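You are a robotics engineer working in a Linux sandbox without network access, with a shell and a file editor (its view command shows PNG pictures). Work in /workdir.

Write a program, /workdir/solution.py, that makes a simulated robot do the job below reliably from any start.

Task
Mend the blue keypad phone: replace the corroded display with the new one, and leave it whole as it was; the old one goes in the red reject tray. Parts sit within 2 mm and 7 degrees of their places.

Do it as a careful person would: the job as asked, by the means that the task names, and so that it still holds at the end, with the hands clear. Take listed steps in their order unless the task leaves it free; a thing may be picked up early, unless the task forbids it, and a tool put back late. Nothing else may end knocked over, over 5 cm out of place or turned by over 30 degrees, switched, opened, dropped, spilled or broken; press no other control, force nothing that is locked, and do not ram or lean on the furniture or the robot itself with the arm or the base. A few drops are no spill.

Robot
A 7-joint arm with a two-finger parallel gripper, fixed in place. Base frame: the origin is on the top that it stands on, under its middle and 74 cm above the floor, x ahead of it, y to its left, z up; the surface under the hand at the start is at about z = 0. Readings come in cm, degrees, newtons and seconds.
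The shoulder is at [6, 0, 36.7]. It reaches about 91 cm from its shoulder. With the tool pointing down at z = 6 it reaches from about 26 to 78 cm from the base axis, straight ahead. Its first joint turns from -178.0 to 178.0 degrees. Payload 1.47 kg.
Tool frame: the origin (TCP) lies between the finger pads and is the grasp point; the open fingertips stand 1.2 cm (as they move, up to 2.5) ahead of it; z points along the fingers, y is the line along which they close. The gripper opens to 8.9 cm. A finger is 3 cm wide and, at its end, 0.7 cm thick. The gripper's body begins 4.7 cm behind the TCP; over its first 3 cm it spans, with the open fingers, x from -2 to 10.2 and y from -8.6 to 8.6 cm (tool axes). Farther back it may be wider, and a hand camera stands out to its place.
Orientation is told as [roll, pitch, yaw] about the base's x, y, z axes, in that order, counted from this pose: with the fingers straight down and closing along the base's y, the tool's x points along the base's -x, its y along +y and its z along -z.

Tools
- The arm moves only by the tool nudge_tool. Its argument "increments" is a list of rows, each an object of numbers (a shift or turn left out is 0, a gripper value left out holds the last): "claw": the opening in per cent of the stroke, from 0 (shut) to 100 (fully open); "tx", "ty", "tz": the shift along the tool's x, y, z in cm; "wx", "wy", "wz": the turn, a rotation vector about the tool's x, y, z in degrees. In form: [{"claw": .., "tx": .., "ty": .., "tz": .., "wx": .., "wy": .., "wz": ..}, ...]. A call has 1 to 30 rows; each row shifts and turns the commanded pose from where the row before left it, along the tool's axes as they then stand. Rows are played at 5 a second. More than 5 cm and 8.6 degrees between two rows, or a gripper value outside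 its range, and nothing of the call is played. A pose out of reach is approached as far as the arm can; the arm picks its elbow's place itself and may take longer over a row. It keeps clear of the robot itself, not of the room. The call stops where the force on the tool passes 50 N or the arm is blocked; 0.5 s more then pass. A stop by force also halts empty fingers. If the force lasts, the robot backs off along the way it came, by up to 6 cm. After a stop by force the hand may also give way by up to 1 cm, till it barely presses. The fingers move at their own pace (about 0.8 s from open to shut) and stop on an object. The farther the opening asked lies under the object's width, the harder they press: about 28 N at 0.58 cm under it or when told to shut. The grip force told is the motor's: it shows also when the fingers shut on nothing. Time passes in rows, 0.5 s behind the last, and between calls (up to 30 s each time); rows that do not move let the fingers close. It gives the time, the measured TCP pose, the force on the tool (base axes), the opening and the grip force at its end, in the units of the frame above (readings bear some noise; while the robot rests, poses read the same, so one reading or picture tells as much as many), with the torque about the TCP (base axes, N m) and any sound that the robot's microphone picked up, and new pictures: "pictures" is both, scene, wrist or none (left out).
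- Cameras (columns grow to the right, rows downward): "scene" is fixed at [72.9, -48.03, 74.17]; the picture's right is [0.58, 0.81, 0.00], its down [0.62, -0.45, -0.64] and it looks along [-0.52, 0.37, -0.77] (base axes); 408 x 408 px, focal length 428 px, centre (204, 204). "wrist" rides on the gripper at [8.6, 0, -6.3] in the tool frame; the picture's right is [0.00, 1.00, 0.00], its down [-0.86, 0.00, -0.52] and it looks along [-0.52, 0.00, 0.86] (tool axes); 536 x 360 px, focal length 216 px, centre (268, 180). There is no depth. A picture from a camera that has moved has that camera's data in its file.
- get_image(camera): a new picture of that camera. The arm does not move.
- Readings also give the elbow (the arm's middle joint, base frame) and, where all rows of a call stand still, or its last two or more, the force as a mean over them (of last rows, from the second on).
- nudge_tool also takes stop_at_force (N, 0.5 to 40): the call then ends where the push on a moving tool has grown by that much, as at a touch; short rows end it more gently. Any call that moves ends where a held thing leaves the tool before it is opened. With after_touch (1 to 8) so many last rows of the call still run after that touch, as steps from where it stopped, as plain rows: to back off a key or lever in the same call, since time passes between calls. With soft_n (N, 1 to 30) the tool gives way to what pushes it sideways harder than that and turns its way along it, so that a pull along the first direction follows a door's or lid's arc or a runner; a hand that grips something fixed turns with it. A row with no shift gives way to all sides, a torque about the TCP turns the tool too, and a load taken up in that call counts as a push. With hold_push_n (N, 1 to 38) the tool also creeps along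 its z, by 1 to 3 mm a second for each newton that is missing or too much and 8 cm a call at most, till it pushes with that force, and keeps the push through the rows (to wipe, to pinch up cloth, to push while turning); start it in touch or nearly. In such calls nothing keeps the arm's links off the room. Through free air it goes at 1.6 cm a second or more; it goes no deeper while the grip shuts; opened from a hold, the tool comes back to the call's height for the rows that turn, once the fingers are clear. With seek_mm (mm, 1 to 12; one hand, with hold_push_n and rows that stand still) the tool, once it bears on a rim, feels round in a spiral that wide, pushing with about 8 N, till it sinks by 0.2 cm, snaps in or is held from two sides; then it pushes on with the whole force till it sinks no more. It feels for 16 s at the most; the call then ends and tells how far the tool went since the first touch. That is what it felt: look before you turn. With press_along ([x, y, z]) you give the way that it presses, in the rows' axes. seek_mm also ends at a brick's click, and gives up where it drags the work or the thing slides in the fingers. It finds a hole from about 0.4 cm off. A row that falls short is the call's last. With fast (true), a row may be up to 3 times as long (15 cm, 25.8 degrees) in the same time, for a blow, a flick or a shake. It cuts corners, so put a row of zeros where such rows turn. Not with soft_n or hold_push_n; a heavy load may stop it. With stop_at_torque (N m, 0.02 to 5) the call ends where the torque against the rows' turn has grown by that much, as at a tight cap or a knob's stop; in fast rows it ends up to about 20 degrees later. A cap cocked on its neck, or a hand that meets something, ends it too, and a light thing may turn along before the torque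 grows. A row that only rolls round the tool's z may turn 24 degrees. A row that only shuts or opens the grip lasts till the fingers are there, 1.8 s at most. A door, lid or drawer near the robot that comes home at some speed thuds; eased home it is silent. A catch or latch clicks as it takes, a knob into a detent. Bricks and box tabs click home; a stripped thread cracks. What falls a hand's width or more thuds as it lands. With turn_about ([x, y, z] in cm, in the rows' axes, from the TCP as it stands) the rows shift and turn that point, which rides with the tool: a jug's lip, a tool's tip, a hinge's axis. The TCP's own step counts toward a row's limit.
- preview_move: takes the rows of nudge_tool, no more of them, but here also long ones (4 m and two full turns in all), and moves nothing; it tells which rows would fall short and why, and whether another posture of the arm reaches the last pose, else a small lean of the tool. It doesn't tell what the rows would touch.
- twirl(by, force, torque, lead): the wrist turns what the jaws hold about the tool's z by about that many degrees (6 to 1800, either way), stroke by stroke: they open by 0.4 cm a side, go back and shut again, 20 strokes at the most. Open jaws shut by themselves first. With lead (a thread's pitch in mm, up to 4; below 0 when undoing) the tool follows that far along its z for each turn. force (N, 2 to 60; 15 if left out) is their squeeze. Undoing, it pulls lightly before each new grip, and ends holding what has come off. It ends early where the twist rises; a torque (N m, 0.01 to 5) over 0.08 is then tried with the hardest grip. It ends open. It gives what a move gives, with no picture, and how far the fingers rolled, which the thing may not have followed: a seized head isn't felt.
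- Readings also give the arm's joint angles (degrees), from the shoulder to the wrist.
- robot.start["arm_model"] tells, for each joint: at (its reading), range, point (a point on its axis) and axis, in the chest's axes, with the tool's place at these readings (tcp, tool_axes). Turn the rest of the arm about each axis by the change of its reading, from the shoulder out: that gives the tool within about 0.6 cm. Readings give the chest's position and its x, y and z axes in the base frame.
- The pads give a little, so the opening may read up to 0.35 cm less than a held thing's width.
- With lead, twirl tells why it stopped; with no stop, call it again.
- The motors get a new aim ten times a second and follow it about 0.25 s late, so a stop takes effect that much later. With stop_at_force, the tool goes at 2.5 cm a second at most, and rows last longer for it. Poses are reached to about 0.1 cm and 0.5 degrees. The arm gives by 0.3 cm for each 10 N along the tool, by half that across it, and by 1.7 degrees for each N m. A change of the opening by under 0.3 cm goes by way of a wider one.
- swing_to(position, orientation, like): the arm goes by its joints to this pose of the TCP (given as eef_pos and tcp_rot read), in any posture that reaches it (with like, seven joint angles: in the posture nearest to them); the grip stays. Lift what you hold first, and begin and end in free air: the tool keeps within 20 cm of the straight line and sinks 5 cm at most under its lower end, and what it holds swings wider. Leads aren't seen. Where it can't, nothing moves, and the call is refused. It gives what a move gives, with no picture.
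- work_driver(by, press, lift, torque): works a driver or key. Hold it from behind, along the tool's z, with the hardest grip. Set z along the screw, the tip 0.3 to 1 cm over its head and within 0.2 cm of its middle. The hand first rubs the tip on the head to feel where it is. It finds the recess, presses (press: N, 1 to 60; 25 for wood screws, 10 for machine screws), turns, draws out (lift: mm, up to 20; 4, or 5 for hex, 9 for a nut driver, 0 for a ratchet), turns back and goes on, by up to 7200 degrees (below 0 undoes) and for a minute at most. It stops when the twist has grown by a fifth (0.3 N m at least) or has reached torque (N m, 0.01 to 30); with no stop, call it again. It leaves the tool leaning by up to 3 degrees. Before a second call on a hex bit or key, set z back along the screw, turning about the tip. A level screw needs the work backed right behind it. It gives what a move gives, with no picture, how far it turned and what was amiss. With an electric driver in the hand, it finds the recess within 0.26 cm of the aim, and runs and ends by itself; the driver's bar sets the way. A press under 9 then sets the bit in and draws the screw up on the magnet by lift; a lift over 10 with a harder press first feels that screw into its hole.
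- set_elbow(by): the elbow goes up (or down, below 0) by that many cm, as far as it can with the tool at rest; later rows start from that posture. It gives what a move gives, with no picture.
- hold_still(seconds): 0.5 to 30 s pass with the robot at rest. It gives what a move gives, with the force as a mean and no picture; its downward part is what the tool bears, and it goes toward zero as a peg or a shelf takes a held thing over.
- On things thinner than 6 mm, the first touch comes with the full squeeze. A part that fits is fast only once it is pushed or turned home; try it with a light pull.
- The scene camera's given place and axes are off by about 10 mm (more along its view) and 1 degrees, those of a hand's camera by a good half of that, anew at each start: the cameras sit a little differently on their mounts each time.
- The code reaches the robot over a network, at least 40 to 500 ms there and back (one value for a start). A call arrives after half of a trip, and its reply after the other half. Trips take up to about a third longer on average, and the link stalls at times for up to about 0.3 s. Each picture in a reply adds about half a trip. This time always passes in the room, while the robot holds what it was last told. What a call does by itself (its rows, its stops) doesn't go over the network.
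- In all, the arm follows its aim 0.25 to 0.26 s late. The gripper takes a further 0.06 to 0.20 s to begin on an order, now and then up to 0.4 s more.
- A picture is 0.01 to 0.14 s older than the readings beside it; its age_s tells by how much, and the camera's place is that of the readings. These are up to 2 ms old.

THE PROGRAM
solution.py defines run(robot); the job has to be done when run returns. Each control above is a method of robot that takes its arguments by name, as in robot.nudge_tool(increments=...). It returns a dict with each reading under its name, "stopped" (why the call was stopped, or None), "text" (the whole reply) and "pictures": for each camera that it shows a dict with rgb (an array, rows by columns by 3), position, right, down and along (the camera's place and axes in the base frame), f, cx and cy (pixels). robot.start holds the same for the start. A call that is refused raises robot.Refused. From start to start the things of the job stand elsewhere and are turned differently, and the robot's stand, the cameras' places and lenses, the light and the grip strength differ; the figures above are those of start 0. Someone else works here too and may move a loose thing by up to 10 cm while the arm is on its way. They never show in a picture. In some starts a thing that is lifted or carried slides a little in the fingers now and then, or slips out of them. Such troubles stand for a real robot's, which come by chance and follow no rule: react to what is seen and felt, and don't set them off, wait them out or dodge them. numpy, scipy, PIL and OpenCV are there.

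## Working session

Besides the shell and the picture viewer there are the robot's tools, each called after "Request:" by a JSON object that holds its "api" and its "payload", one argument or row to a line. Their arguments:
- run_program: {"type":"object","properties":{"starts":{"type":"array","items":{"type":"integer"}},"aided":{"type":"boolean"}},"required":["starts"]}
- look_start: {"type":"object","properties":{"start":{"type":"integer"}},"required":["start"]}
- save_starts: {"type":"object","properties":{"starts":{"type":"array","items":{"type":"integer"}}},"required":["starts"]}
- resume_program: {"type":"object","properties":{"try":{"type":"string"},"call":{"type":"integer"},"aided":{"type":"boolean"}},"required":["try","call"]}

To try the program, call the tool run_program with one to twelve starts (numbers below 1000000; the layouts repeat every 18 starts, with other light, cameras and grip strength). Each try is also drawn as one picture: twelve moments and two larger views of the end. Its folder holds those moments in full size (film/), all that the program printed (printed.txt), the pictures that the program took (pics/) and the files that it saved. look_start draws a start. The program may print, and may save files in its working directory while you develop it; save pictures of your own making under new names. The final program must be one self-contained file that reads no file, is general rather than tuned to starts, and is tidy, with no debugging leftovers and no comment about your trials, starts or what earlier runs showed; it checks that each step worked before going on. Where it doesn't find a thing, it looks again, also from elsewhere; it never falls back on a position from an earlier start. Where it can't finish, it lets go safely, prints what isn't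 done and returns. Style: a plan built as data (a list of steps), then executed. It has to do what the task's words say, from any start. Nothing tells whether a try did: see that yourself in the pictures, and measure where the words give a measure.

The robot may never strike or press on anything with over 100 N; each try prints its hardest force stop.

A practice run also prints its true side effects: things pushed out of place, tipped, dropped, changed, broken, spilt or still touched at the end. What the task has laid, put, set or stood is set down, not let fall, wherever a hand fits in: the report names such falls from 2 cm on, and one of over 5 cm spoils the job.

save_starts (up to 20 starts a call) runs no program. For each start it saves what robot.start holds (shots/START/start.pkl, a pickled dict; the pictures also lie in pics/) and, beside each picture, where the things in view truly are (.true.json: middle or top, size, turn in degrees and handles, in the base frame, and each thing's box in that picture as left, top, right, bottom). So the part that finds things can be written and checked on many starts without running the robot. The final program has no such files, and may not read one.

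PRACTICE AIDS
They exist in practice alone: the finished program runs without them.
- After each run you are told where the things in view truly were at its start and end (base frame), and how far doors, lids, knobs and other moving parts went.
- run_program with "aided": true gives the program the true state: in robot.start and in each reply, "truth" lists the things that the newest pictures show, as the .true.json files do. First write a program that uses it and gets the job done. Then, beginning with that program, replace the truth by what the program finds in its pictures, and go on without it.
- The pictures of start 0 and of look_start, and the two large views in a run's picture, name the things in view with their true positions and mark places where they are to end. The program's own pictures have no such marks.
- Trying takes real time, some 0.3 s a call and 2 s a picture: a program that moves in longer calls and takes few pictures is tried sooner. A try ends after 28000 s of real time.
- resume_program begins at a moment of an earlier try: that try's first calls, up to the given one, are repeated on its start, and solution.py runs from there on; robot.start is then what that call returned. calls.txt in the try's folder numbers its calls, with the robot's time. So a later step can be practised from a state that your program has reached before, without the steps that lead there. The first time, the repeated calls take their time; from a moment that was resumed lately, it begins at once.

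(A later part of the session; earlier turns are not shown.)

```bash
cd /workdir; cat src/p1.py src/p2.py
```

```text
"""Mend the blue keypad phone: swap its corroded display for the new one and close it again.

Lengths are in cm, angles in degrees and forces in newtons.  Poses are 4 x 4 matrices in the
robot's base frame.  The frame of a thing lies in the middle of its underside, with x along it.
"""
import contextlib
import itertools
from collections import namedtuple

import cv2
import numpy as np
from scipy.optimize import least_squares
from scipy.spatial.transform import Rotation

RANDOM = np.random.default_rng(1)


class Trouble(Exception):
    """Something that keeps a step from being done."""


class Slip(Trouble):
    """The held part has left the fingers."""


class Blocked(Trouble):
    """The hand did not get where it was sent."""


class Lost(Trouble):
    """A thing was not found, wherever it was looked for."""


# ---------------------------------------------------------------- poses

def twist(vector):
    """Pose(s) from a shift and a rotation vector."""
    vector = np.asarray(vector, float)
    result = np.zeros(vector.shape[:-1] + (4, 4))
    result[..., :3, :3] = Rotation.from_rotvec(vector[..., 3:], degrees=True).as_matrix()
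    result[..., :3, 3] = vector[..., :3]
    result[..., 3, 3] = 1
    return result


def pose(x=0.0, y=0.0, z=0.0, roll=0.0, pitch=0.0, yaw=0.0):
    return twist([x, y, z, roll, pitch, yaw])


def inverse(frame):
    return np.linalg.inv(frame)


def offset(origin, frame):
    """Shift and rotation vector that lead from origin to frame, in origin's axes."""
    step = inverse(origin) @ frame
    return np.r_[step[:3, 3], Rotation.from_matrix(step[:3, :3]).as_rotvec(degrees=True)]


def place(frame, points):
    """Points given in a frame (or in many frames), seen from outside it."""
    return points @ np.swapaxes(frame[..., :3, :3], -1, -2) + frame[..., None, :3, 3]


def raised(frame, height):
    return pose(z=height) @ frame


def heading(frame):
    return np.degrees(np.arctan2(frame[1, 0], frame[0, 0]))


def tilt(frame):
    return np.degrees(np.arccos(min(1.0, abs(frame[2, 2]))))


def levelled(frame, height=0.0):
    return pose(frame[0, 3], frame[1, 3], height, yaw=heading(frame))


def distance(first, second):
    return np.linalg.norm(first[:3, 3] - second[:3, 3])


# ---------------------------------------------------------------- what the things look like

# A block's top shows its colour.  Its outline is "sharp" (good for measuring), "faint" or None.
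Block = namedtuple("Block", "colour x y z outline corner", defaults=("sharp", 0.0))


def spaced(low, high, step):
    """Middles of equal cells, about one step long, between low and high."""
    count = max(1, int(round((high - low) / step)))
    return low + (np.arange(count) + 0.5) * (high - low) / count


def rim(block, step):
    """Points along the outline of a block, each with its outward direction."""
    (x0, x1), (y0, y1), corner = block.x, block.y, block.corner
    if 2 * corner >= x1 - x0 - 1e-6:
        angles = np.linspace(0, 2 * np.pi, max(8, int(12 * corner / step)), endpoint=False)
        return [((x0 + x1) / 2 + corner * c, (y0 + y1) / 2 + corner * s, c, s)
                for c, s in zip(np.cos(angles), np.sin(angles))]
    cut = max(corner, 0.15)
    along = spaced(x0 + cut, x1 - cut, step) if x1 - x0 > 2 * cut else []
    across = spaced(y0 + cut, y1 - cut, 0.7 * step) if y1 - y0 > 2 * cut else []
    return ([(x, y, 0, side) for x in along for y, side in ((y0, -1), (y1, 1))]
            + [(x, y, side, 0) for y in across for x, side in ((x0, -1), (x1, 1))])


class Shape:
    """A thing made of blocks: coloured spots and edges to see it by, and solids to keep clear of.

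    A small shape, which is easily matched by chance, has a handicap that is taken off its scores.
    """

    def __init__(self, blocks, clue, step, solids=None, frame=np.eye(4), handicap=0.0):
        self.clue, self.frame, self.handicap = clue, frame, handicap
        self.solids = np.array([block[1:4] for block in solids or blocks if block.z[1] > block.z[0]])
        spots, colours, edges = [], [], []
        for index, block in enumerate(blocks):
            grain = step / 2 if block.colour == clue and np.ptp(block.x) < 2 * step else step
            for x, y in itertools.product(spaced(*block.x, grain), spaced(*block.y, grain)):
                covered = any(b.x[0] - 0.1 < x < b.x[1] + 0.1 and b.y[0] - 0.1 < y < b.y[1] + 0.1
                              for b in blocks[index + 1:])
                if block.colour and not covered:
                    spots.append((x, y, block.z[1]))
                    colours.append(block.colour)
            for x, y, out_x, out_y in rim(block, 0.7 * step) if block.outline else []:
                wall, sharp = block.z[1] - block.z[0], block.outline == "sharp"
                edges.append((x, y, block.z[1], out_x, out_y, -wall, sharp, index))
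                if wall:
                    edges.append((x, y, block.z[0], out_x, out_y, wall, sharp, index))
        edges = np.array(edges)
        self.spots, self.colours = place(frame, np.array(spots)), np.array(colours)
        self.edges = place(frame, edges[:, :3])
        self.outward = np.c_[edges[:, 3:5], np.zeros(len(edges))] @ frame[:3, :3].T
        self.along = np.cross(frame[:3, 2], self.outward)
        self.wall = edges[:, 5]
        self.sharp = edges[:, 6] > 0
        self.block = edges[:, 7]


def span(first, second):
    return min(first, second), max(first, second)


def disc(radius, z):
    return Block(None, (-radius, radius), (-radius, radius), z, corner=radius)


def slots(height):
    return [Block(None, (x - 0.07, x + 0.07), (-0.65, 0.65), (height, height), "faint")
            for x in (-4.7, -4.3, -3.9, -3.5, -3.1)]


CORNERS = list(itertools.product((-1, 1), repeat=2))
PLATE = Block("dark", (-9, 9), (-5, 5), (0, 0.7), corner=0.6)
SCREWS = [Block(None, span(7.82 * a, 8.4 * a), span(3.82 * b, 4.4 * b), (0.83, 0.83), corner=0.29)
          for a, b in CORNERS]
GUIDES = [Block("amber", span(x0 * a, x1 * a), span(y0 * b, y1 * b), (1.76, 1.76))
          for x0, x1, y0, y1 in ((6.21, 6.66, 1.12, 2.75), (4.53, 6.16, 2.78, 3.25)) for a, b in CORNERS]
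FASCIA = Block(None, (-6.1, 6.1), (-2.7, 2.7), (0.8, 2.0), None)
KEYPAD = Block(None, (0.3, 4.9), (-2.1, 2.1), (2.0, 2.5), None)
PINS = [Block(None, (x - 0.15, x + 0.15), (y - 0.15, y + 0.15), (2.0, 2.8), None)
        for x, y in ((-0.3, 1.7), (5.3, -1.3))]
LID = Block("blue", (-6.1, 6.1), (-2.7, 2.7), (0.07, 0.7), corner=0.8)
TAB = Block("orange", (1.39, 2.14), (-1.03, 1.03), (0.47, 0.47))
CONE = disc(0.67, (0.5, 0.5))

PHONE = Shape([PLATE] + SCREWS + [LID._replace(z=(3.37, 4.0))], "blue", 1.0,
              [PLATE, FASCIA, KEYPAD] + PINS + [guide._replace(z=(0.8, 1.8)) for guide in GUIDES])
COVER = Shape([LID, Block("light", (0.7, 3.2), (-0.15, 0.15), (0.8, 0.8), "faint")] + slots(0.8), "blue", 0.8)
HOUSING = Shape([Block("grey", (-6.1, 6.1), (-2.7, 2.7), (-0.1, 1.34), corner=0.8),
                 Block(None, (-0.9, -0.06), (-1.9, 1.9), (1.4, 1.9), None),
                 Block("purple", (-0.06, 4.5), (-1.9, 1.9), (1.4, 1.87))] + slots(1.4), "purple", 0.8)
BOARD = Shape([Block("red", (-5.5, 5.7), (-2.25, 2.25), (0, 0.04)),
               Block("light", (-2.2, 0.2), (-1.9, 0.7), (0.32, 0.32)),
               Block("light", (1.1, 3.7), (0.06, 1.75), (0.26, 0.26)),
               Block(None, (-4.9, -2.7), (-1.1, 1.1), (0.1, 0.3), None),
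               Block("dark", (-4.2, -3.4), (-0.4, 0.4), (0.1, 0.6), None)], "red", 0.7)
SPEAKER = Shape([disc(0.885, (0, 0.5)), CONE, Block("dark", (-0.5, 0.5), (-0.5, 0.5), CONE.z, None)]
                + [Block("silver", (x, x), (y, y), CONE.z, None) for x, y, _, _ in rim(disc(0.82, CONE.z), 0.6)],
                "dark", 0.5, handicap=0.15)
OLD_DISPLAY = Shape([Block("stained", (-2.2, 2.2), (-1.9, 1.9), (-0.03, 0.41)), TAB], "orange", 0.5)
NEW_DISPLAY = Shape([Block("light", (-2.2, 2.2), (-1.9, 1.9), (-0.03, 0.41)), TAB], "orange", 0.5)
LOOK_ALIKE = {OLD_DISPLAY: NEW_DISPLAY, NEW_DISPLAY: OLD_DISPLAY}
STAND = Shape([Block("light", (-3.5, 3.5), (-3.0, 3.0), (0, 0.5)),
               Block("light", (-1.6, 1.6), (-1.2, 1.2), (0.5, 1.1))], "light", 1.0)
TRAY = Shape([Block("red", (-6, 6), (-4.5, 4.5), (0, 2.0), corner=1.0)], "red", 1.0,
             [Block(None, (-6, 6), (-4.5, 4.5), (0, 0.4))]
             + [Block(None, span(5.6 * a, 6 * a), (-4.5, 4.5), (0, 2.0)) for a in (-1, 1)]
             + [Block(None, (-6, 6), span(4.1 * a, 4.5 * a), (0, 2.0)) for a in (-1, 1)])
LEAFLET = Shape([Block("table", (-21, 21), (-3, 0), (0, 0), None),
                 Block("paper", (-21, 21), (0.1, 9.7), (0, 0), "faint"),
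                 Block("dark", (-14.5, -5.3), (3.3, 6.7), (0, 0), None),
                 Block("blue", (-13.5, -6.7), (5.5, 7.7), (0, 0), None),
                 Block("dark", (4.0, 16.3), (1.4, 8.2), (0, 0)),
                 Block("blue", (5.9, 14.3), (2.9, 6.7), (0, 0))], "blue", 1.2,
                [Block(None, (-21, 21), (0, 30.5), (-8, 0))], pose(roll=61))


# ---------------------------------------------------------------- seeing

# Ranges of log(red / green), log(blue / green) and log brightness, counted from the table top's,
# then the width of the fade beyond them and the weight of that colour as evidence.
PALETTE = {
    "table": ((-0.03, 0.05), (-0.07, 0.04), (-0.9, 0.3), 0.04, 1.0),
    "paper": ((-0.09, 0.0), (0.06, 0.19), (-0.45, 0.7), 0.04, 1.0),
    "light": ((-0.1, 0.0), (0.06, 0.22), (-0.8, 0.7), 0.06, 1.0),
    "silver": ((-0.15, 1.5), (-0.2, 0.3), (-0.75, 0.9), 0.06, 1.0),
    "grey": ((-0.12, -0.03), (0.12, 0.26), (-0.95, 0.1), 0.06, 1.0),
    "dark": ((-0.18, 0.0), (0.12, 0.4), (-3.0, -0.85), 0.1, 1.0),
    "blue": ((-0.6, -0.26), (0.45, 0.9), (-1.7, 0.1), 0.12, 1.5),
    "purple": ((0.03, 0.5), (0.3, 1.0), (-1.7, 0.1), 0.1, 2.0),
    "red": ((0.4, 1.5), (-0.15, 0.25), (-1.9, 0.1), 0.15, 1.5),
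    "orange": ((0.27, 0.6), (-1.4, -0.15), (-1.2, 0.3), 0.1, 3.0),
    "rust": ((0.14, 0.4), (-0.35, -0.05), (-1.5, -0.4), 0.06, 1.0),
    "verdigris": ((-0.55, -0.18), (-0.08, 0.16), (-1.4, -0.1), 0.06, 1.0),
}
TABLE_TONE = np.array([0.08, -0.2, 5.15])
FAINT_EDGE = 0.035
REACH = 85


def tones(rgb):
    logs = np.log(rgb + 8.0)
    return np.dstack([logs[..., 0] - logs[..., 1], logs[..., 2] - logs[..., 1], logs.mean(axis=2)])


def sample(image, pixels, method=cv2.INTER_LINEAR):
    """Values of an image at a 2-D array of pixel places; zero outside it."""
    return cv2.remap(image, (pixels - 0.5).astype(np.float32), None, method)


class Camera:
    """What has been learnt about a camera: the error of its given pose and the table's tone in it."""

    def __init__(self):
        self.error = np.eye(4)
        self.table = TABLE_TONE.copy()


class View:
    """One picture, with the maps that poses are judged by.  Its leeway, from 0 to 1, allows for shade and sheen."""

    def __init__(self, picture, camera, leeway=0.0):
        self.camera, self.leeway = camera, leeway
        self.given = np.eye(4)
        self.given[:3, :3] = Rotation.from_matrix(
            np.array([picture[axis] for axis in ("right", "down", "along")]).T).as_matrix()
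        self.given[:3, 3] = picture["position"]
        self.focal, self.centre = picture["f"], np.array([picture["cx"], picture["cy"]])
        self.rgb = cv2.GaussianBlur(np.asarray(picture["rgb"], np.float32), (0, 0), 0.6)
        self.tones = tones(self.rgb)
        self.open = np.ones(self.rgb.shape[:2], np.float32)
        self.maps = {}

    @property
    def frame(self):
        return self.given @ self.camera.error

    def project(self, points, frame=np.eye(4), eye=None):
        seen = place(inverse(self.frame if eye is None else eye) @ frame, points)
        return np.where(seen[..., 2:] > 0.5,
                        self.centre + self.focal * seen[..., :2] / np.maximum(seen[..., 2:], 0.5), -99.0)

    def lift(self, pixels, height):
        """Points at the given heights that show at these pixels; nan where there are none."""
        rays = np.c_[(pixels - self.centre) / self.focal, np.ones(len(pixels))] @ self.frame[:3, :3].T
        reach = (height - self.frame[2, 3]) / np.where(rays[:, 2] < -0.05, rays[:, 2], np.nan)
        return self.frame[:3, 3] + rays * reach[:, None]

    def hide(self, corners, margin):
        """Leave out the part of the picture that a convex body covers."""
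        seen = place(inverse(self.frame), corners)
        ahead, behind = seen[seen[:, 2] > 0.5, None], seen[seen[:, 2] <= 0.5]
        if not len(ahead):
            return
        cuts = ahead + (behind - ahead) * ((0.5 - ahead[..., 2]) / (behind - ahead)[..., 2])[..., None]
        seen = np.concatenate([ahead[:, 0], cuts.reshape(-1, 3)])
        hull = cv2.convexHull(np.round(self.centre + self.focal * seen[:, :2] / seen[:, 2:]).astype(np.int32))
        cv2.fillConvexPoly(self.open, hull, 0)
        cv2.polylines(self.open, [hull], True, 0, 2 * margin + 1)
        self.maps.clear()

    def learn_table(self, phone):
        """Take the table's tone from a ring around the phone's fixture."""
        ring = np.array([(x, y, 0) for x, y, _, _ in rim(PLATE._replace(x=(-12, 12), y=(-8, 8)), 0.5)])
        pixels = self.project(ring, phone)
        found = sample(self.tones, pixels[None])[0]
        found = found[self.shows(pixels) & (np.abs(found - TABLE_TONE) < [0.2, 0.25, 1.0]).all(axis=1)]
        if len(found) > 20:
            self.camera.table = np.median(found, axis=0)
            self.maps.clear()

    def shows(self, pixels):
        return sample(self.open, pixels[None])[0] > 0.99

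    def reference(self):
        """Tone of the table top in this picture, whose exposure may differ from the last one's."""
        if "reference" not in self.maps:
            alike = np.abs(self.tones[..., :2] - self.camera.table[:2]).max(axis=2) < 0.04
            level = np.percentile(self.tones[alike, 2], 65) if alike.mean() > 0.03 else self.camera.table[2]
            self.maps["reference"] = np.r_[self.camera.table[:2], level].astype(np.float32)
        return self.maps["reference"]

    def share(self, colour):
        """From 0 to 1, how well each pixel matches a colour."""
        if colour == "stained":
            stains = np.maximum(self.share("rust"), self.share("verdigris"))
            return cv2.dilate(cv2.blur(stains, (2, 2)), np.ones((7, 7)))
        *ranges, fade, _ = PALETTE[colour]
        low, high = np.array(ranges, np.float32).T + self.reference()
        if colour != "table":
            low[2], fade = low[2] - 0.8 * self.leeway, fade * (1 + self.leeway)
        beyond = np.maximum(low - self.tones, self.tones - high) * np.float32([1, 1, 0.3])
        return np.clip(1 - beyond.max(axis=2) / fade, 0, 1)

    def evidence(self, colour, blur):
        """From -1 to 1, how much each pixel speaks for a colour; 0 where the hand is in the way."""
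        if (colour, blur) not in self.maps:
            self.maps[colour, blur] = cv2.GaussianBlur((2 * self.share(colour) - 1) * self.open, (0, 0), blur)
        return self.maps[colour, blur]

    def contrast(self, blur):
        """Products of the picture's gradients (xx, xy, yy), which give the contrast across any line."""
        if blur not in self.maps:
            smooth = cv2.GaussianBlur(self.rgb, (0, 0), blur) * (1 + blur) / np.exp(self.reference()[2]) / 2
            down, right = np.gradient(smooth, axis=(0, 1))
            products = np.dstack([(a * b).mean(axis=2) for a, b in ((right, right), (right, down), (down, down))])
            self.maps[blur] = np.where(self.open[..., None] > 0, products,
                                       np.float32([1, 0, 1]) * FAINT_EDGE ** 2).astype(np.float32)
        return self.maps[blur]


def visible_edges(shape, frame, view):
    """Indices of the edge points that a view shows, with their pixels and the edges' normals there."""
    pixels = view.project(shape.edges, frame)
    run = view.project(shape.edges + 0.05 * shape.along, frame) - pixels
    normals = run[:, ::-1] * [1, -1] / np.maximum(np.linalg.norm(run, axis=1, keepdims=True), 1e-9)
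    other_end = view.project(shape.edges + shape.wall[:, None] * shape.frame[:3, 2], frame)
    wall_pixels = np.abs(((other_end - pixels) * normals).sum(axis=1))
    facing = ((place(inverse(frame), view.frame[None, :3, 3]) - shape.edges) * shape.outward).sum(axis=1) > 0
    seen = (shape.wall <= 0) | (facing & (wall_pixels > 3.5))
    index = np.flatnonzero(seen & view.shows(pixels + 3 * normals) & view.shows(pixels - 3 * normals))
    return index, pixels[index], normals[index]


def colour_score(shape, frames, view, blur):
    pixels = view.project(shape.spots, frames)
    total, weights = 0.0, 0.0
    for colour in np.unique(shape.colours):
        chosen = shape.colours == colour
        weight = PALETTE[colour][-1] if colour in PALETTE else 1.0
        total = total + weight * sample(view.evidence(colour, blur), pixels[:, chosen]).sum(axis=1)
        weights += weight * chosen.sum()
    return total / weights


def edge_score(shape, frames, view, blur):
    """Mean contrast, from 0 to 1, across the edges; the first frame decides which of them show."""
    index, _, normals = visible_edges(shape, frames[0], view)
    if len(index) < 8:
        return np.zeros(len(frames))
    products = sample(view.contrast(blur), view.project(shape.edges[index], frames))
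    mix = np.c_[normals[:, 0] ** 2, 2 * normals[:, 0] * normals[:, 1], normals[:, 1] ** 2]
    strength = np.sqrt(np.maximum((products * mix).sum(axis=2), 0))
    return (strength / (strength + FAINT_EDGE)).mean(axis=1)


def match(shape, frames, views, blur):
    """How well a shape in each of these poses explains the views: about 1 if it is there, 0 if not."""
    return np.mean([0.5 * colour_score(shape, frames, view, blur) + edge_score(shape, frames, view, blur)
                    for view in views], axis=0) - shape.handicap


def climb(shape, start, views, spread, rounds=8, count=250):
    """Random search around a pose, narrowing round by round."""
    best, cover = np.zeros(6), np.diag(np.square(spread))
    for blur in np.geomspace(3.0, 0.8, 3).repeat(rounds // 3 + 1)[-rounds:]:
        trials = RANDOM.multivariate_normal(best, cover, count)
        trials[0] = best
        scores = match(shape, start @ twist(trials), views, blur) - 0.002 * np.square(trials / spread).sum(axis=1)
        elite = trials[np.argsort(-scores)[:count // 12]]
        best = elite[:count // 25].mean(axis=0)
        cover = 0.8 * (elite - best).T @ (elite - best) / len(elite) + 0.15 * cover
    return start @ twist(best)


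def measure_edges(shape, frame, view, reach):
    """Edge points of the shape, with the places and normals of the picture's edges next to them."""
    index, pixels, normals = visible_edges(shape, frame, view)
    keep = shape.sharp[index]
    index, pixels, normals = index[keep], pixels[keep], normals[keep]
    if not len(index):
        return index, pixels, normals
    steps = np.arange(-reach - 1, reach + 1.01, 0.25)
    lines = pixels[:, None] + steps[:, None] * normals[:, None]
    sideways = (normals[:, ::-1] * [1, -1])[:, None]
    profile = np.mean([sample(view.rgb, lines + s * sideways, cv2.INTER_CUBIC) for s in (-1.5, 0, 1.5)], axis=0)
    slope = np.linalg.norm(profile[:, 4:] - profile[:, :-4], axis=2) / np.exp(view.reference()[2])
    before, middle, after, steps = slope[:, :-2], slope[:, 1:-1], slope[:, 2:], steps[3:-3]
    merit = np.where((middle >= before) & (middle > after), middle * np.exp(-np.square(steps / reach)), 0)
    row, peak = np.arange(len(index)), merit.argmax(axis=1)
    bend = np.minimum((before - 2 * middle + after)[row, peak], -1e-9)
    shift = steps[peak] + 0.125 * np.clip((before - after)[row, peak] / bend, -1, 1)
    keep = merit[row, peak] > FAINT_EDGE
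    return index[keep], (pixels + shift[:, None] * normals)[keep], normals[keep]


def edge_errors(shape, frame, view, measured, eye=None):
    index, pixels, normals = measured
    return ((view.project(shape.edges[index], frame, eye) - pixels) * normals).sum(axis=1)


def polish(shape, frame, views, prior, spread):
    """Least-squares fit of the edges, held to a prior pose as firmly as its spread says."""
    for reach in (2.5, 2.0, 1.5):
        measured = [measure_edges(shape, frame, view, reach) for view in views]

        def errors(step):
            trial = frame @ twist(step)
            misses = np.concatenate([edge_errors(shape, trial, *pair) for pair in zip(views, measured)])
            return np.r_[misses / np.sqrt(np.hypot(misses, 0.5) / 0.5), offset(prior, trial) / spread]

        frame = frame @ twist(least_squares(errors, np.zeros(6), x_scale=[1, 1, 1, 10, 10, 10], max_nfev=8).x)
    return frame


def quality(shape, frame, views):
    return match(shape, frame[None], views, 0.8)[0]


def track(shape, start, views, spread):
    """Pose of a shape that should be near the given one, and how well it matches there."""
    frame = polish(shape, climb(shape, start, views, np.array(spread)), views, start, np.array(spread))
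    return frame, quality(shape, frame, views)


def best_fit(fits):
    return max(fits, key=lambda fit: fit[1])


def crossing(frames, views):
    """The first of these poses, moved to where the views' lines of sight to them come closest together."""
    eyes = np.array([view.frame[:3, 3:] for view in views])
    rays = np.array(frames)[:, :3, 3:] - eyes
    across = np.eye(3) - rays @ rays.swapaxes(1, 2) / (rays.swapaxes(1, 2) @ rays)
    point = np.linalg.lstsq(across.sum(axis=0), (across @ eyes).sum(axis=0)[:, 0], rcond=None)[0]
    return pose(*point - frames[0][:3, 3]) @ frames[0]


def guesses(shape, view, heights, count=4000):
    """Level poses, turned at random, that put the shape's telling colour where the view has it."""
    _, blobs = cv2.connectedComponents((view.evidence(shape.clue, 0.8) > 0.2).astype(np.uint8))
    rows, columns = np.nonzero(blobs)
    if not len(rows):
        return np.zeros((0, 4, 4))
    odds = np.bincount(blobs.ravel())[blobs[rows, columns]] ** -0.5
    chosen = RANDOM.choice(len(rows), count, p=odds / odds.sum())
    frames = twist(np.outer(RANDOM.uniform(-180, 180, count), [0, 0, 0, 0, 0, 1]))
    arms = np.einsum("kij,kj->ki", frames[:, :3, :3], RANDOM.choice(shape.spots[shape.colours == shape.clue], count))
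    levels = RANDOM.choice(heights, count) + arms[:, 2]
    frames[:, :3, 3] = view.lift(np.c_[columns[chosen], rows[chosen]] + 0.5, levels) - arms
    return frames[np.hypot(frames[:, 0, 3], frames[:, 1, 3]) < REACH]


def speaker_guesses(view):
    """Level poses that put the speaker's cone on a round dark patch of the view, whose size tells how far it is."""
    eye, frames = view.frame[:3, 3], []
    for level in view.reference()[2] + np.arange(-1.8, -0.3, 0.1):
        patches = ((view.tones[..., 2] < level) * view.open).astype(np.uint8)
        for outline in cv2.findContours(patches, cv2.RETR_LIST, cv2.CHAIN_APPROX_NONE)[0]:
            points = view.lift(outline[:, 0] + 0.5, 0)
            middle = points.mean(axis=0)
            radii = np.linalg.norm(points - middle, axis=1)
            if len(radii) > 16 and radii.std() < 0.12 * radii.mean():
                frames.append(raised(pose(*eye + (middle - eye) * CONE.corner / radii.mean()), -CONE.z[1]))
    return np.array([frame for frame in frames if abs(frame[2, 3]) < 3.5])


def search(shape, view, heights, spread, count=3):
    """Likely poses of a shape anywhere in a view, best first, each with its quality."""
    trials, found = speaker_guesses(view) if shape is SPEAKER else guesses(shape, view, heights), []
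    if not len(trials):
        return found
    trials = trials[np.argsort(-colour_score(shape, trials, view, 2.0))[:150]].repeat(12, axis=0)
    trials = trials @ twist(RANDOM.normal(size=(len(trials), 6)) * spread)
    trials = trials[np.argsort(-colour_score(shape, trials, view, 1.5))]
    while len(trials) and len(found) < count:
        first = trials[0]
        found.append(track(shape, first, [view], spread))
        near = np.linalg.norm(trials[:, :2, 3] - first[:2, 3], axis=1) < np.ptp(shape.spots[:, 1])
        trials = trials[~near | (trials[:, :3, 0] @ first[:3, 0] < 0.7)]
    return sorted(found, key=lambda result: -result[1])


def calibrate(views, phone):
    """Fit the camera's error and the phone's pose to views from several sides; gives the pose."""
    camera, slack = views[0].camera, np.array([0.6, 0.6, 0.6, 0.8, 0.8, 0.8])
    frames = [track(PHONE, phone, [view], (0.8, 0.8, 0.5, 1, 1, 2))[0] for view in views]
    for _ in range(3):
        measured = [measure_edges(PHONE, frame, view, 1.5) for frame, view in zip(frames, views)]

        def errors(step):
            error, trial = camera.error @ twist(step[:6]), phone @ pose(step[6], step[7], yaw=step[8])
            misses = [edge_errors(PHONE, trial, view, edges, view.given @ error)
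                      for view, edges in zip(views, measured)]
            return np.concatenate([*misses, 0.3 * offset(np.eye(4), error) / slack])

        step = least_squares(errors, np.zeros(9), loss="soft_l1", f_scale=0.4).x
        camera.error, phone = camera.error @ twist(step[:6]), phone @ pose(step[6], step[7], yaw=step[8])
        frames = [phone] * len(views)
    return phone
```

```bash
cd /workdir; cat src/p3.py
```

```text
# ---------------------------------------------------------------- the hand, its reach and its room

STROKE = 8.9
SHOULDER = np.array([6.0, 0.0, 36.7])
DOWN = pose(roll=180)
SINK = np.array([0, 0, -1.0])
HAND = [((-2.2, 2.2), (-4.8, 4.8), (-8, -4.7)), ((-3.2, 3.2), (-4.8, 4.8), (-14, -8)),      # palm
        ((-5.2, -2), (-1.9, 1.9), (-13.2, -7.7)), ((-1, 1), (-5.9, 5.9), (-16.2, -14)),    # fittings
        ((7, 10.6), (-1.6, 1.6), (-9.3, -5.5)), ((3, 8), (-0.7, 0.7), (-12.5, -7.7)),      # camera
        ((-4.2, 4.2), (-1.8, 1.8), (-30, -12)), ((-1.8, 1.8), (-4.2, 4.2), (-30, -12))]    # wrist
FINGER = [(1.5, 0.7, 0, 1.2), (1.5, 1.3, 1.2, 3.7), (1.2, 2.7, 3.7, 4.8), (1.2, 4.1, 4.8, 8.5)]
PLATFORM = np.array([(-13.2, 13.2), (-12.2, 21.4), (6.5, 10)])
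PEDESTAL = [PLATFORM, ((-9, 9), (-9, 9), (0, 6.5)), ((0, 12), (-6, 6), (10, 45))]
Boxes = namedtuple("Boxes", "centres axes halves")


def fingertip(width):
    """How far the fingertips stand ahead of the TCP at this opening."""
    return np.interp(width, [0, 2.67, 4.01, 4.87, 5.81, 7.1, STROKE], [2.43, 2.5, 2.42, 2.33, 2.15, 1.85, 1.22])


def fingers(width):
    tip, gap = fingertip(width), width / 2
    return [((-half, half), span(side * gap, side * (gap + thickness)), (tip - back, tip - front))
            for side in (-1, 1) for half, thickness, front, back in FINGER]


def corners(extent):
    return np.array(list(itertools.product(*extent)), float)


def boxes(frames, extents, margin=0.0):
    """The boxes that these extents make in each of the frames."""
    frames, extents = np.reshape(frames, (-1, 4, 4)), np.asarray(extents, float)
    return Boxes(place(frames, extents.mean(axis=2)).reshape(-1, 3),
                 frames[:, :3, :3].repeat(len(extents), axis=0),
                 np.tile(np.ptp(extents, axis=2) / 2 + margin, (len(frames), 1)))


def collides(frames, extents, obstacles, margin=0.0):
    """For each frame, whether a box that rides on it meets an obstacle (separating axis test)."""
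    riders = boxes(frames, extents, margin)
    sizes = [np.einsum("kij,kj->ki", np.abs(group.axes), group.halves) for group in (riders, obstacles)]
    gaps = obstacles.centres - riders.centres[:, None]
    i, j = np.nonzero((np.abs(gaps) < sizes[0][:, None] + sizes[1]).all(axis=2))
    own, other = riders.axes[i].swapaxes(1, 2), obstacles.axes[j].swapaxes(1, 2)
    axes = np.concatenate([own, other, np.cross(own[:, :, None], other[:, None]).reshape(-1, 9, 3)], axis=1)
    depth = (np.abs(axes @ riders.axes[i]) @ riders.halves[i][..., None]
             + np.abs(axes @ obstacles.axes[j]) @ obstacles.halves[j][..., None]
             - np.abs(axes @ gaps[i, j][..., None]))
    hit = np.zeros(len(riders.centres), bool)
    hit[i[(depth > -1e-9).all(axis=(1, 2))]] = True
    return hit.reshape(-1, len(extents)).any(axis=1)


def in_reach(frames):
    """Whether the arm can fold enough for each tool pose, without its elbow sticking far out behind."""
    upper_arm, forearm, hand, wrist_offset = 29.8, 35.1, 24.7, 7.6
    axis = frames[:, :3, 2]
    wrist = frames[:, :3, 3] - hand * axis - SHOULDER
    aside = wrist - axis * (wrist * axis).sum(axis=1, keepdims=True)
    wrist -= wrist_offset * aside / np.linalg.norm(aside, axis=1, keepdims=True)
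    gap = np.linalg.norm(wrist, axis=1)
    bend = np.arccos(np.clip((upper_arm ** 2 + gap ** 2 - forearm ** 2) / (2 * upper_arm * gap), -1, 1))
    overhang = -upper_arm * np.cos(np.arcsin(wrist[:, 2] / gap) + bend)
    return (gap > 14.1) & (gap < 61) & (overhang < 12) & (np.abs(polar(frames)[:, 5]) < 168)


# ---------------------------------------------------------------- ways for the hand

def polar(frames):
    """Bearing, radius and height about the first joint, two leans, and the camera's turn from outward."""
    x, y = frames[..., 0, 3] - SHOULDER[0], frames[..., 1, 3] - SHOULDER[1]
    bearing = np.degrees(np.arctan2(y, x))[..., None]
    turns = Rotation.from_matrix((twist(bearing * [0, 0, 0, 0, 0, -1]) @ frames @ DOWN)[..., :3, :3])
    return np.concatenate([bearing, np.stack([np.hypot(x, y), frames[..., 2, 3]], axis=-1),
                           turns.as_euler("XYZ", degrees=True)], axis=-1)


def from_polar(stations):
    swing = Rotation.from_rotvec(stations[..., :1] * [0, 0, 1], degrees=True)
    points = swing.apply(stations[..., [1, 0, 2]] * [1, 0, 1]) + SHOULDER * [1, 1, 0]
    turns = swing * Rotation.from_euler("XYZ", stations[..., 3:], degrees=True)
    return twist(np.concatenate([points, turns.as_rotvec(degrees=True)], axis=-1)) @ DOWN


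def effort(first, second):
    """Length of the way between polar stations, with four degrees counting as a centimetre."""
    change = second - first
    arc = np.radians(change[..., 0]) * np.maximum(first[..., 1], second[..., 1])
    turn = np.linalg.norm(change[..., 3:] + change[..., :1] * [0, 0, 1], axis=-1)
    return np.maximum(np.hypot(arc, np.hypot(change[..., 1], change[..., 2])), turn / 4)


def steps(first, second):
    """Closely spaced stations that lead from the first one to the second."""
    return np.linspace(first, second, int(1.25 * effort(first, second)) + 2)[1:]


def legs(stations):
    return [from_polar(steps(*ends)) for ends in zip(stations, stations[1:]) if effort(*ends) > 0.01]


def plain_routes(first, last, rise):
    """Routes between two stations: the direct one first, then higher and farther from the base."""
    routes = {}
    for lift, radius in itertools.product((-50, 0, rise / 2, rise), (0, 20, 23, 27, 33)):
        level = max(first[2], last[2]) + lift
        out, back = (np.r_[end[0], max(end[1], radius), max(end[2], level), end[3:]] for end in (first, last))
        for turn in ([], [np.r_[out[:3], back[3:]]], [np.r_[back[:3], out[3:]]]):
            stations = np.array([first, out, *turn, back, last])
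            routes[stations.tobytes()] = stations
    return sorted(routes.values(), key=lambda route: effort(route[:-1], route[1:]).sum() + 3 * route[:, 2].max())


def winding_route(first, last, rise, is_free):
    """A route through a narrow place, or None: trees grow at random from both ends until they meet."""
    low = np.minimum(first, last) - [20, 6, 0, 12, 12, 120]
    high = np.maximum(first, last) + [20, 8, rise, 12, 12, 120]
    trees, stride = ([[first]], [[last]]), [10, 2, 1 + rise / 4, 8, 8, 30]

    def grow(tree, aim):
        branch = tree[np.argmin(effort(np.array([branch[-1] for branch in tree]), aim))]
        stations = steps(branch[-1], aim)
        count = np.argmin([*is_free(stations), False])
        if count:
            tree.append([*branch, stations[count - 1]])
        return count > 0, count == len(stations)

    for turn in range(500):
        own, other = trees if turn % 2 else trees[::-1]
        scatter = RANDOM.normal(size=(12, 6)) * stride * RANDOM.choice((1, 1, 5))
        aims = np.clip(own[RANDOM.integers(len(own))][-1] + scatter, low, high)
        if grow(own, aims[np.argmax(is_free(aims))])[0] and grow(other, own[-1][-1])[1]:
            route, rest = [first], trees[0][-1][1:] + trees[1][-1][-2::-1]
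            while rest:
                skip = max(i for i, stop in enumerate(rest) if i == 0 or is_free(steps(route[-1], stop)).all())
                route, rest = route + [rest[skip]], rest[skip + 1:]
            return route
    return None


def line(start, goal, step):
    """Evenly spaced poses on the straight line from start to goal."""
    change = offset(start, goal)
    count = int(max(np.linalg.norm(change[:3]) / step, np.linalg.norm(change[3:]) / 4)) + 1
    return start @ twist(np.outer(np.arange(1, count + 1) / count, change))


def thinned(start, frames, step, turn):
    """As few of the frames as keep every step and turn within these limits."""
    kept = [start]
    for frame, following in zip(frames, frames[1:]):
        change = offset(kept[-1], following)
        if np.linalg.norm(change[:3]) > step or np.linalg.norm(change[3:]) > turn:
            kept.append(frame)
    return kept[1:] + [frames[-1]]


# ---------------------------------------------------------------- the robot

class Arm:
    """The robot's controls in terms of poses, with its latest readings."""

    def __init__(self, robot):
        self.robot = robot
        self.wrist, self.scene = Camera(), Camera()
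        self.latches = 0
        self.read(robot.start)

    def listen(self, reply):
        """Keep count of the latches: one that takes snaps, one that lets go pops."""
        self.latches += sum(row.count("snap") - row.count("pop")
                            for row in reply["text"].splitlines() if row.startswith("heard"))
        return reply

    def read(self, reply):
        turn = Rotation.from_euler("xyz", reply["tcp_rot"], degrees=True).as_rotvec(degrees=True)
        self.pose = twist(np.r_[reply["eef_pos"], turn]) @ pose(pitch=180)
        self.width, self.joints, self.elbow_height = reply["width"], np.array(reply["joint angles"]), reply["elbow"][2]
        self.listen(reply)

    def rows(self, frames):
        return [dict(zip(("tx", "ty", "tz", "wx", "wy", "wz"), map(float, offset(before, after))))
                for before, after in zip([self.pose, *frames], frames)]

    def play(self, rows, **options):
        """Play rows; tells whether they were stopped."""
        for first in range(0, len(rows), 30):
            reply = self.robot.nudge_tool(increments=rows[first:first + 30], **options)
            self.read(reply)
            if reply["stopped"]:
                if "left the tool" in reply["stopped"]:
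                    raise Slip("the part slipped out of the fingers")
                return True
        return False

    def follow(self, frames):
        if self.play(self.rows(frames)) or distance(self.pose, frames[-1]) > 0.8:
            raise Blocked("the hand did not get where it was sent")

    def move(self, goal, step=1.0):
        self.follow(line(self.pose, goal, step))

    def drive(self, way, step):
        """Follow the legs of a route, with a short rest at each corner so that it is not cut, and the elbow high."""
        frames = [self.pose]
        for leg in way:
            frames += thinned(frames[-1], leg, step, 7.7) + [leg[-1]]
        for first in range(1, len(frames) - 1, 4):
            self.follow(frames[first:-1][:4])
            leans_back = self.joints[1] < 0
            if self.elbow_height < (64 if leans_back else 52):
                self.lift_elbow()

    def can_drive(self, way):
        for coarseness in (1, 1.5, 2.5, 4):
            frames = [self.pose]
            for leg in way:
                frames += thinned(frames[-1], leg, 4 * coarseness, 15 * coarseness)
            if len(frames) <= 30:
                return "would fall short" not in self.listen(self.robot.preview_move(increments=self.rows(frames)))
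        return False

    def feel(self, goal, direction, beyond, force=2.5):
        """Go to a pose and a little beyond, slowly at the end, until a touch; tells whether one came."""
        near, far = (pose(*(length * np.asarray(direction))) @ goal for length in (-0.5, beyond))
        if (near[:3, 3] - self.pose[:3, 3]) @ direction > 0:
            frames = [*line(self.pose, near, 0.45), *line(near, far, 0.1)]
        else:
            frames = line(self.pose, far, 0.1)
        return self.play(self.rows(frames), stop_at_force=force)

    def reach_in(self, goal):
        """Go along the tool's axis to just the depth of a goal; tells whether a touch came first."""
        touched = self.feel(goal, goal[:3, 2], -0.1)
        for _ in range(4):
            gap = -float(offset(goal, self.pose)[2])
            if touched or not 0.03 < abs(gap) < 0.5:
                break
            touched = self.play([{"tz": gap / 2}] * 2, stop_at_force=2.5)
        return touched

    def shift(self, vector):
        """The row for a shift that is given in the base frame."""
        return dict(zip(("tx", "ty", "tz"), map(float, vector @ self.pose[:3, :3])))

    def sink(self, depth, force=2.5):
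        """Go straight down in steps so small that the hand keeps its line; tells whether it touched."""
        return self.play([self.shift(0.1 * SINK)] * round(depth / 0.1), stop_at_force=force)

    def line_up(self, goal, held):
        """Dip to a goal for the held part from just above, until the part is right on it."""
        self.move(raised(goal @ inverse(held), 0.3))
        touched = self.sink(0.3)
        for _ in range(6):
            miss = goal[:3, 3] - (self.pose @ held)[:3, 3]
            if touched or np.hypot(*miss[:2]) < 0.035:
                return
            touched = self.play([self.shift(miss * [0.6, 0.6, 1] - 0.3 * SINK)] + [self.shift(0.1 * SINK)] * 3,
                                stop_at_force=2.5)

    def is_wound(self):
        """Whether elbow or wrist have wandered far out of the arm's upright plane."""
        return np.abs(self.joints[[2, 4]]).max() > 40

    def lift_elbow(self):
        """Bring them nearer to it, with the tool at rest."""
        if self.is_wound():
            self.read(self.robot.set_elbow(by=15))

    def straighten(self, goal):
        """Swing them back into it, with the tool ending at a goal; tells whether the arm could."""
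        bearing, *_, turn = polar(goal)
        angles = Rotation.from_matrix((goal @ pose(pitch=180))[:3, :3]).as_euler("xyz", degrees=True)
        with contextlib.suppress(self.robot.Refused):
            self.read(self.robot.swing_to(position=goal[:3, 3].tolist(), orientation=angles.tolist(),
                                          like=[float(bearing), 0, 0, 160, 0, 20, -float(turn)]))
        return distance(self.pose, goal) < 1 and not self.is_wound()

    def set_opening(self, width, push=0.0):
        """Open or shut the fingers, after a push of that length along them."""
        self.play([{"tz": push}] * (push > 0) + [{"claw": float(np.clip(100 * width / STROKE, 0, 100))}] * 2)

    def picture(self, name, leeway=0.0):
        reply = self.listen(self.robot.get_image(camera=name))
        return View(reply["pictures"][name], getattr(self, name), leeway)

    def mask(self, view):
        """Leave the fingers and the robot's own platform out of a view of the wrist camera."""
        view.hide(corners(PLATFORM + [-0.8, 0.8]), 2)
        for extent in fingers(self.width):
            view.hide(place(self.pose, corners(extent)), 4)
        return view

    def look(self, leeway=0.0):
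        return self.mask(self.picture("wrist", leeway))
```

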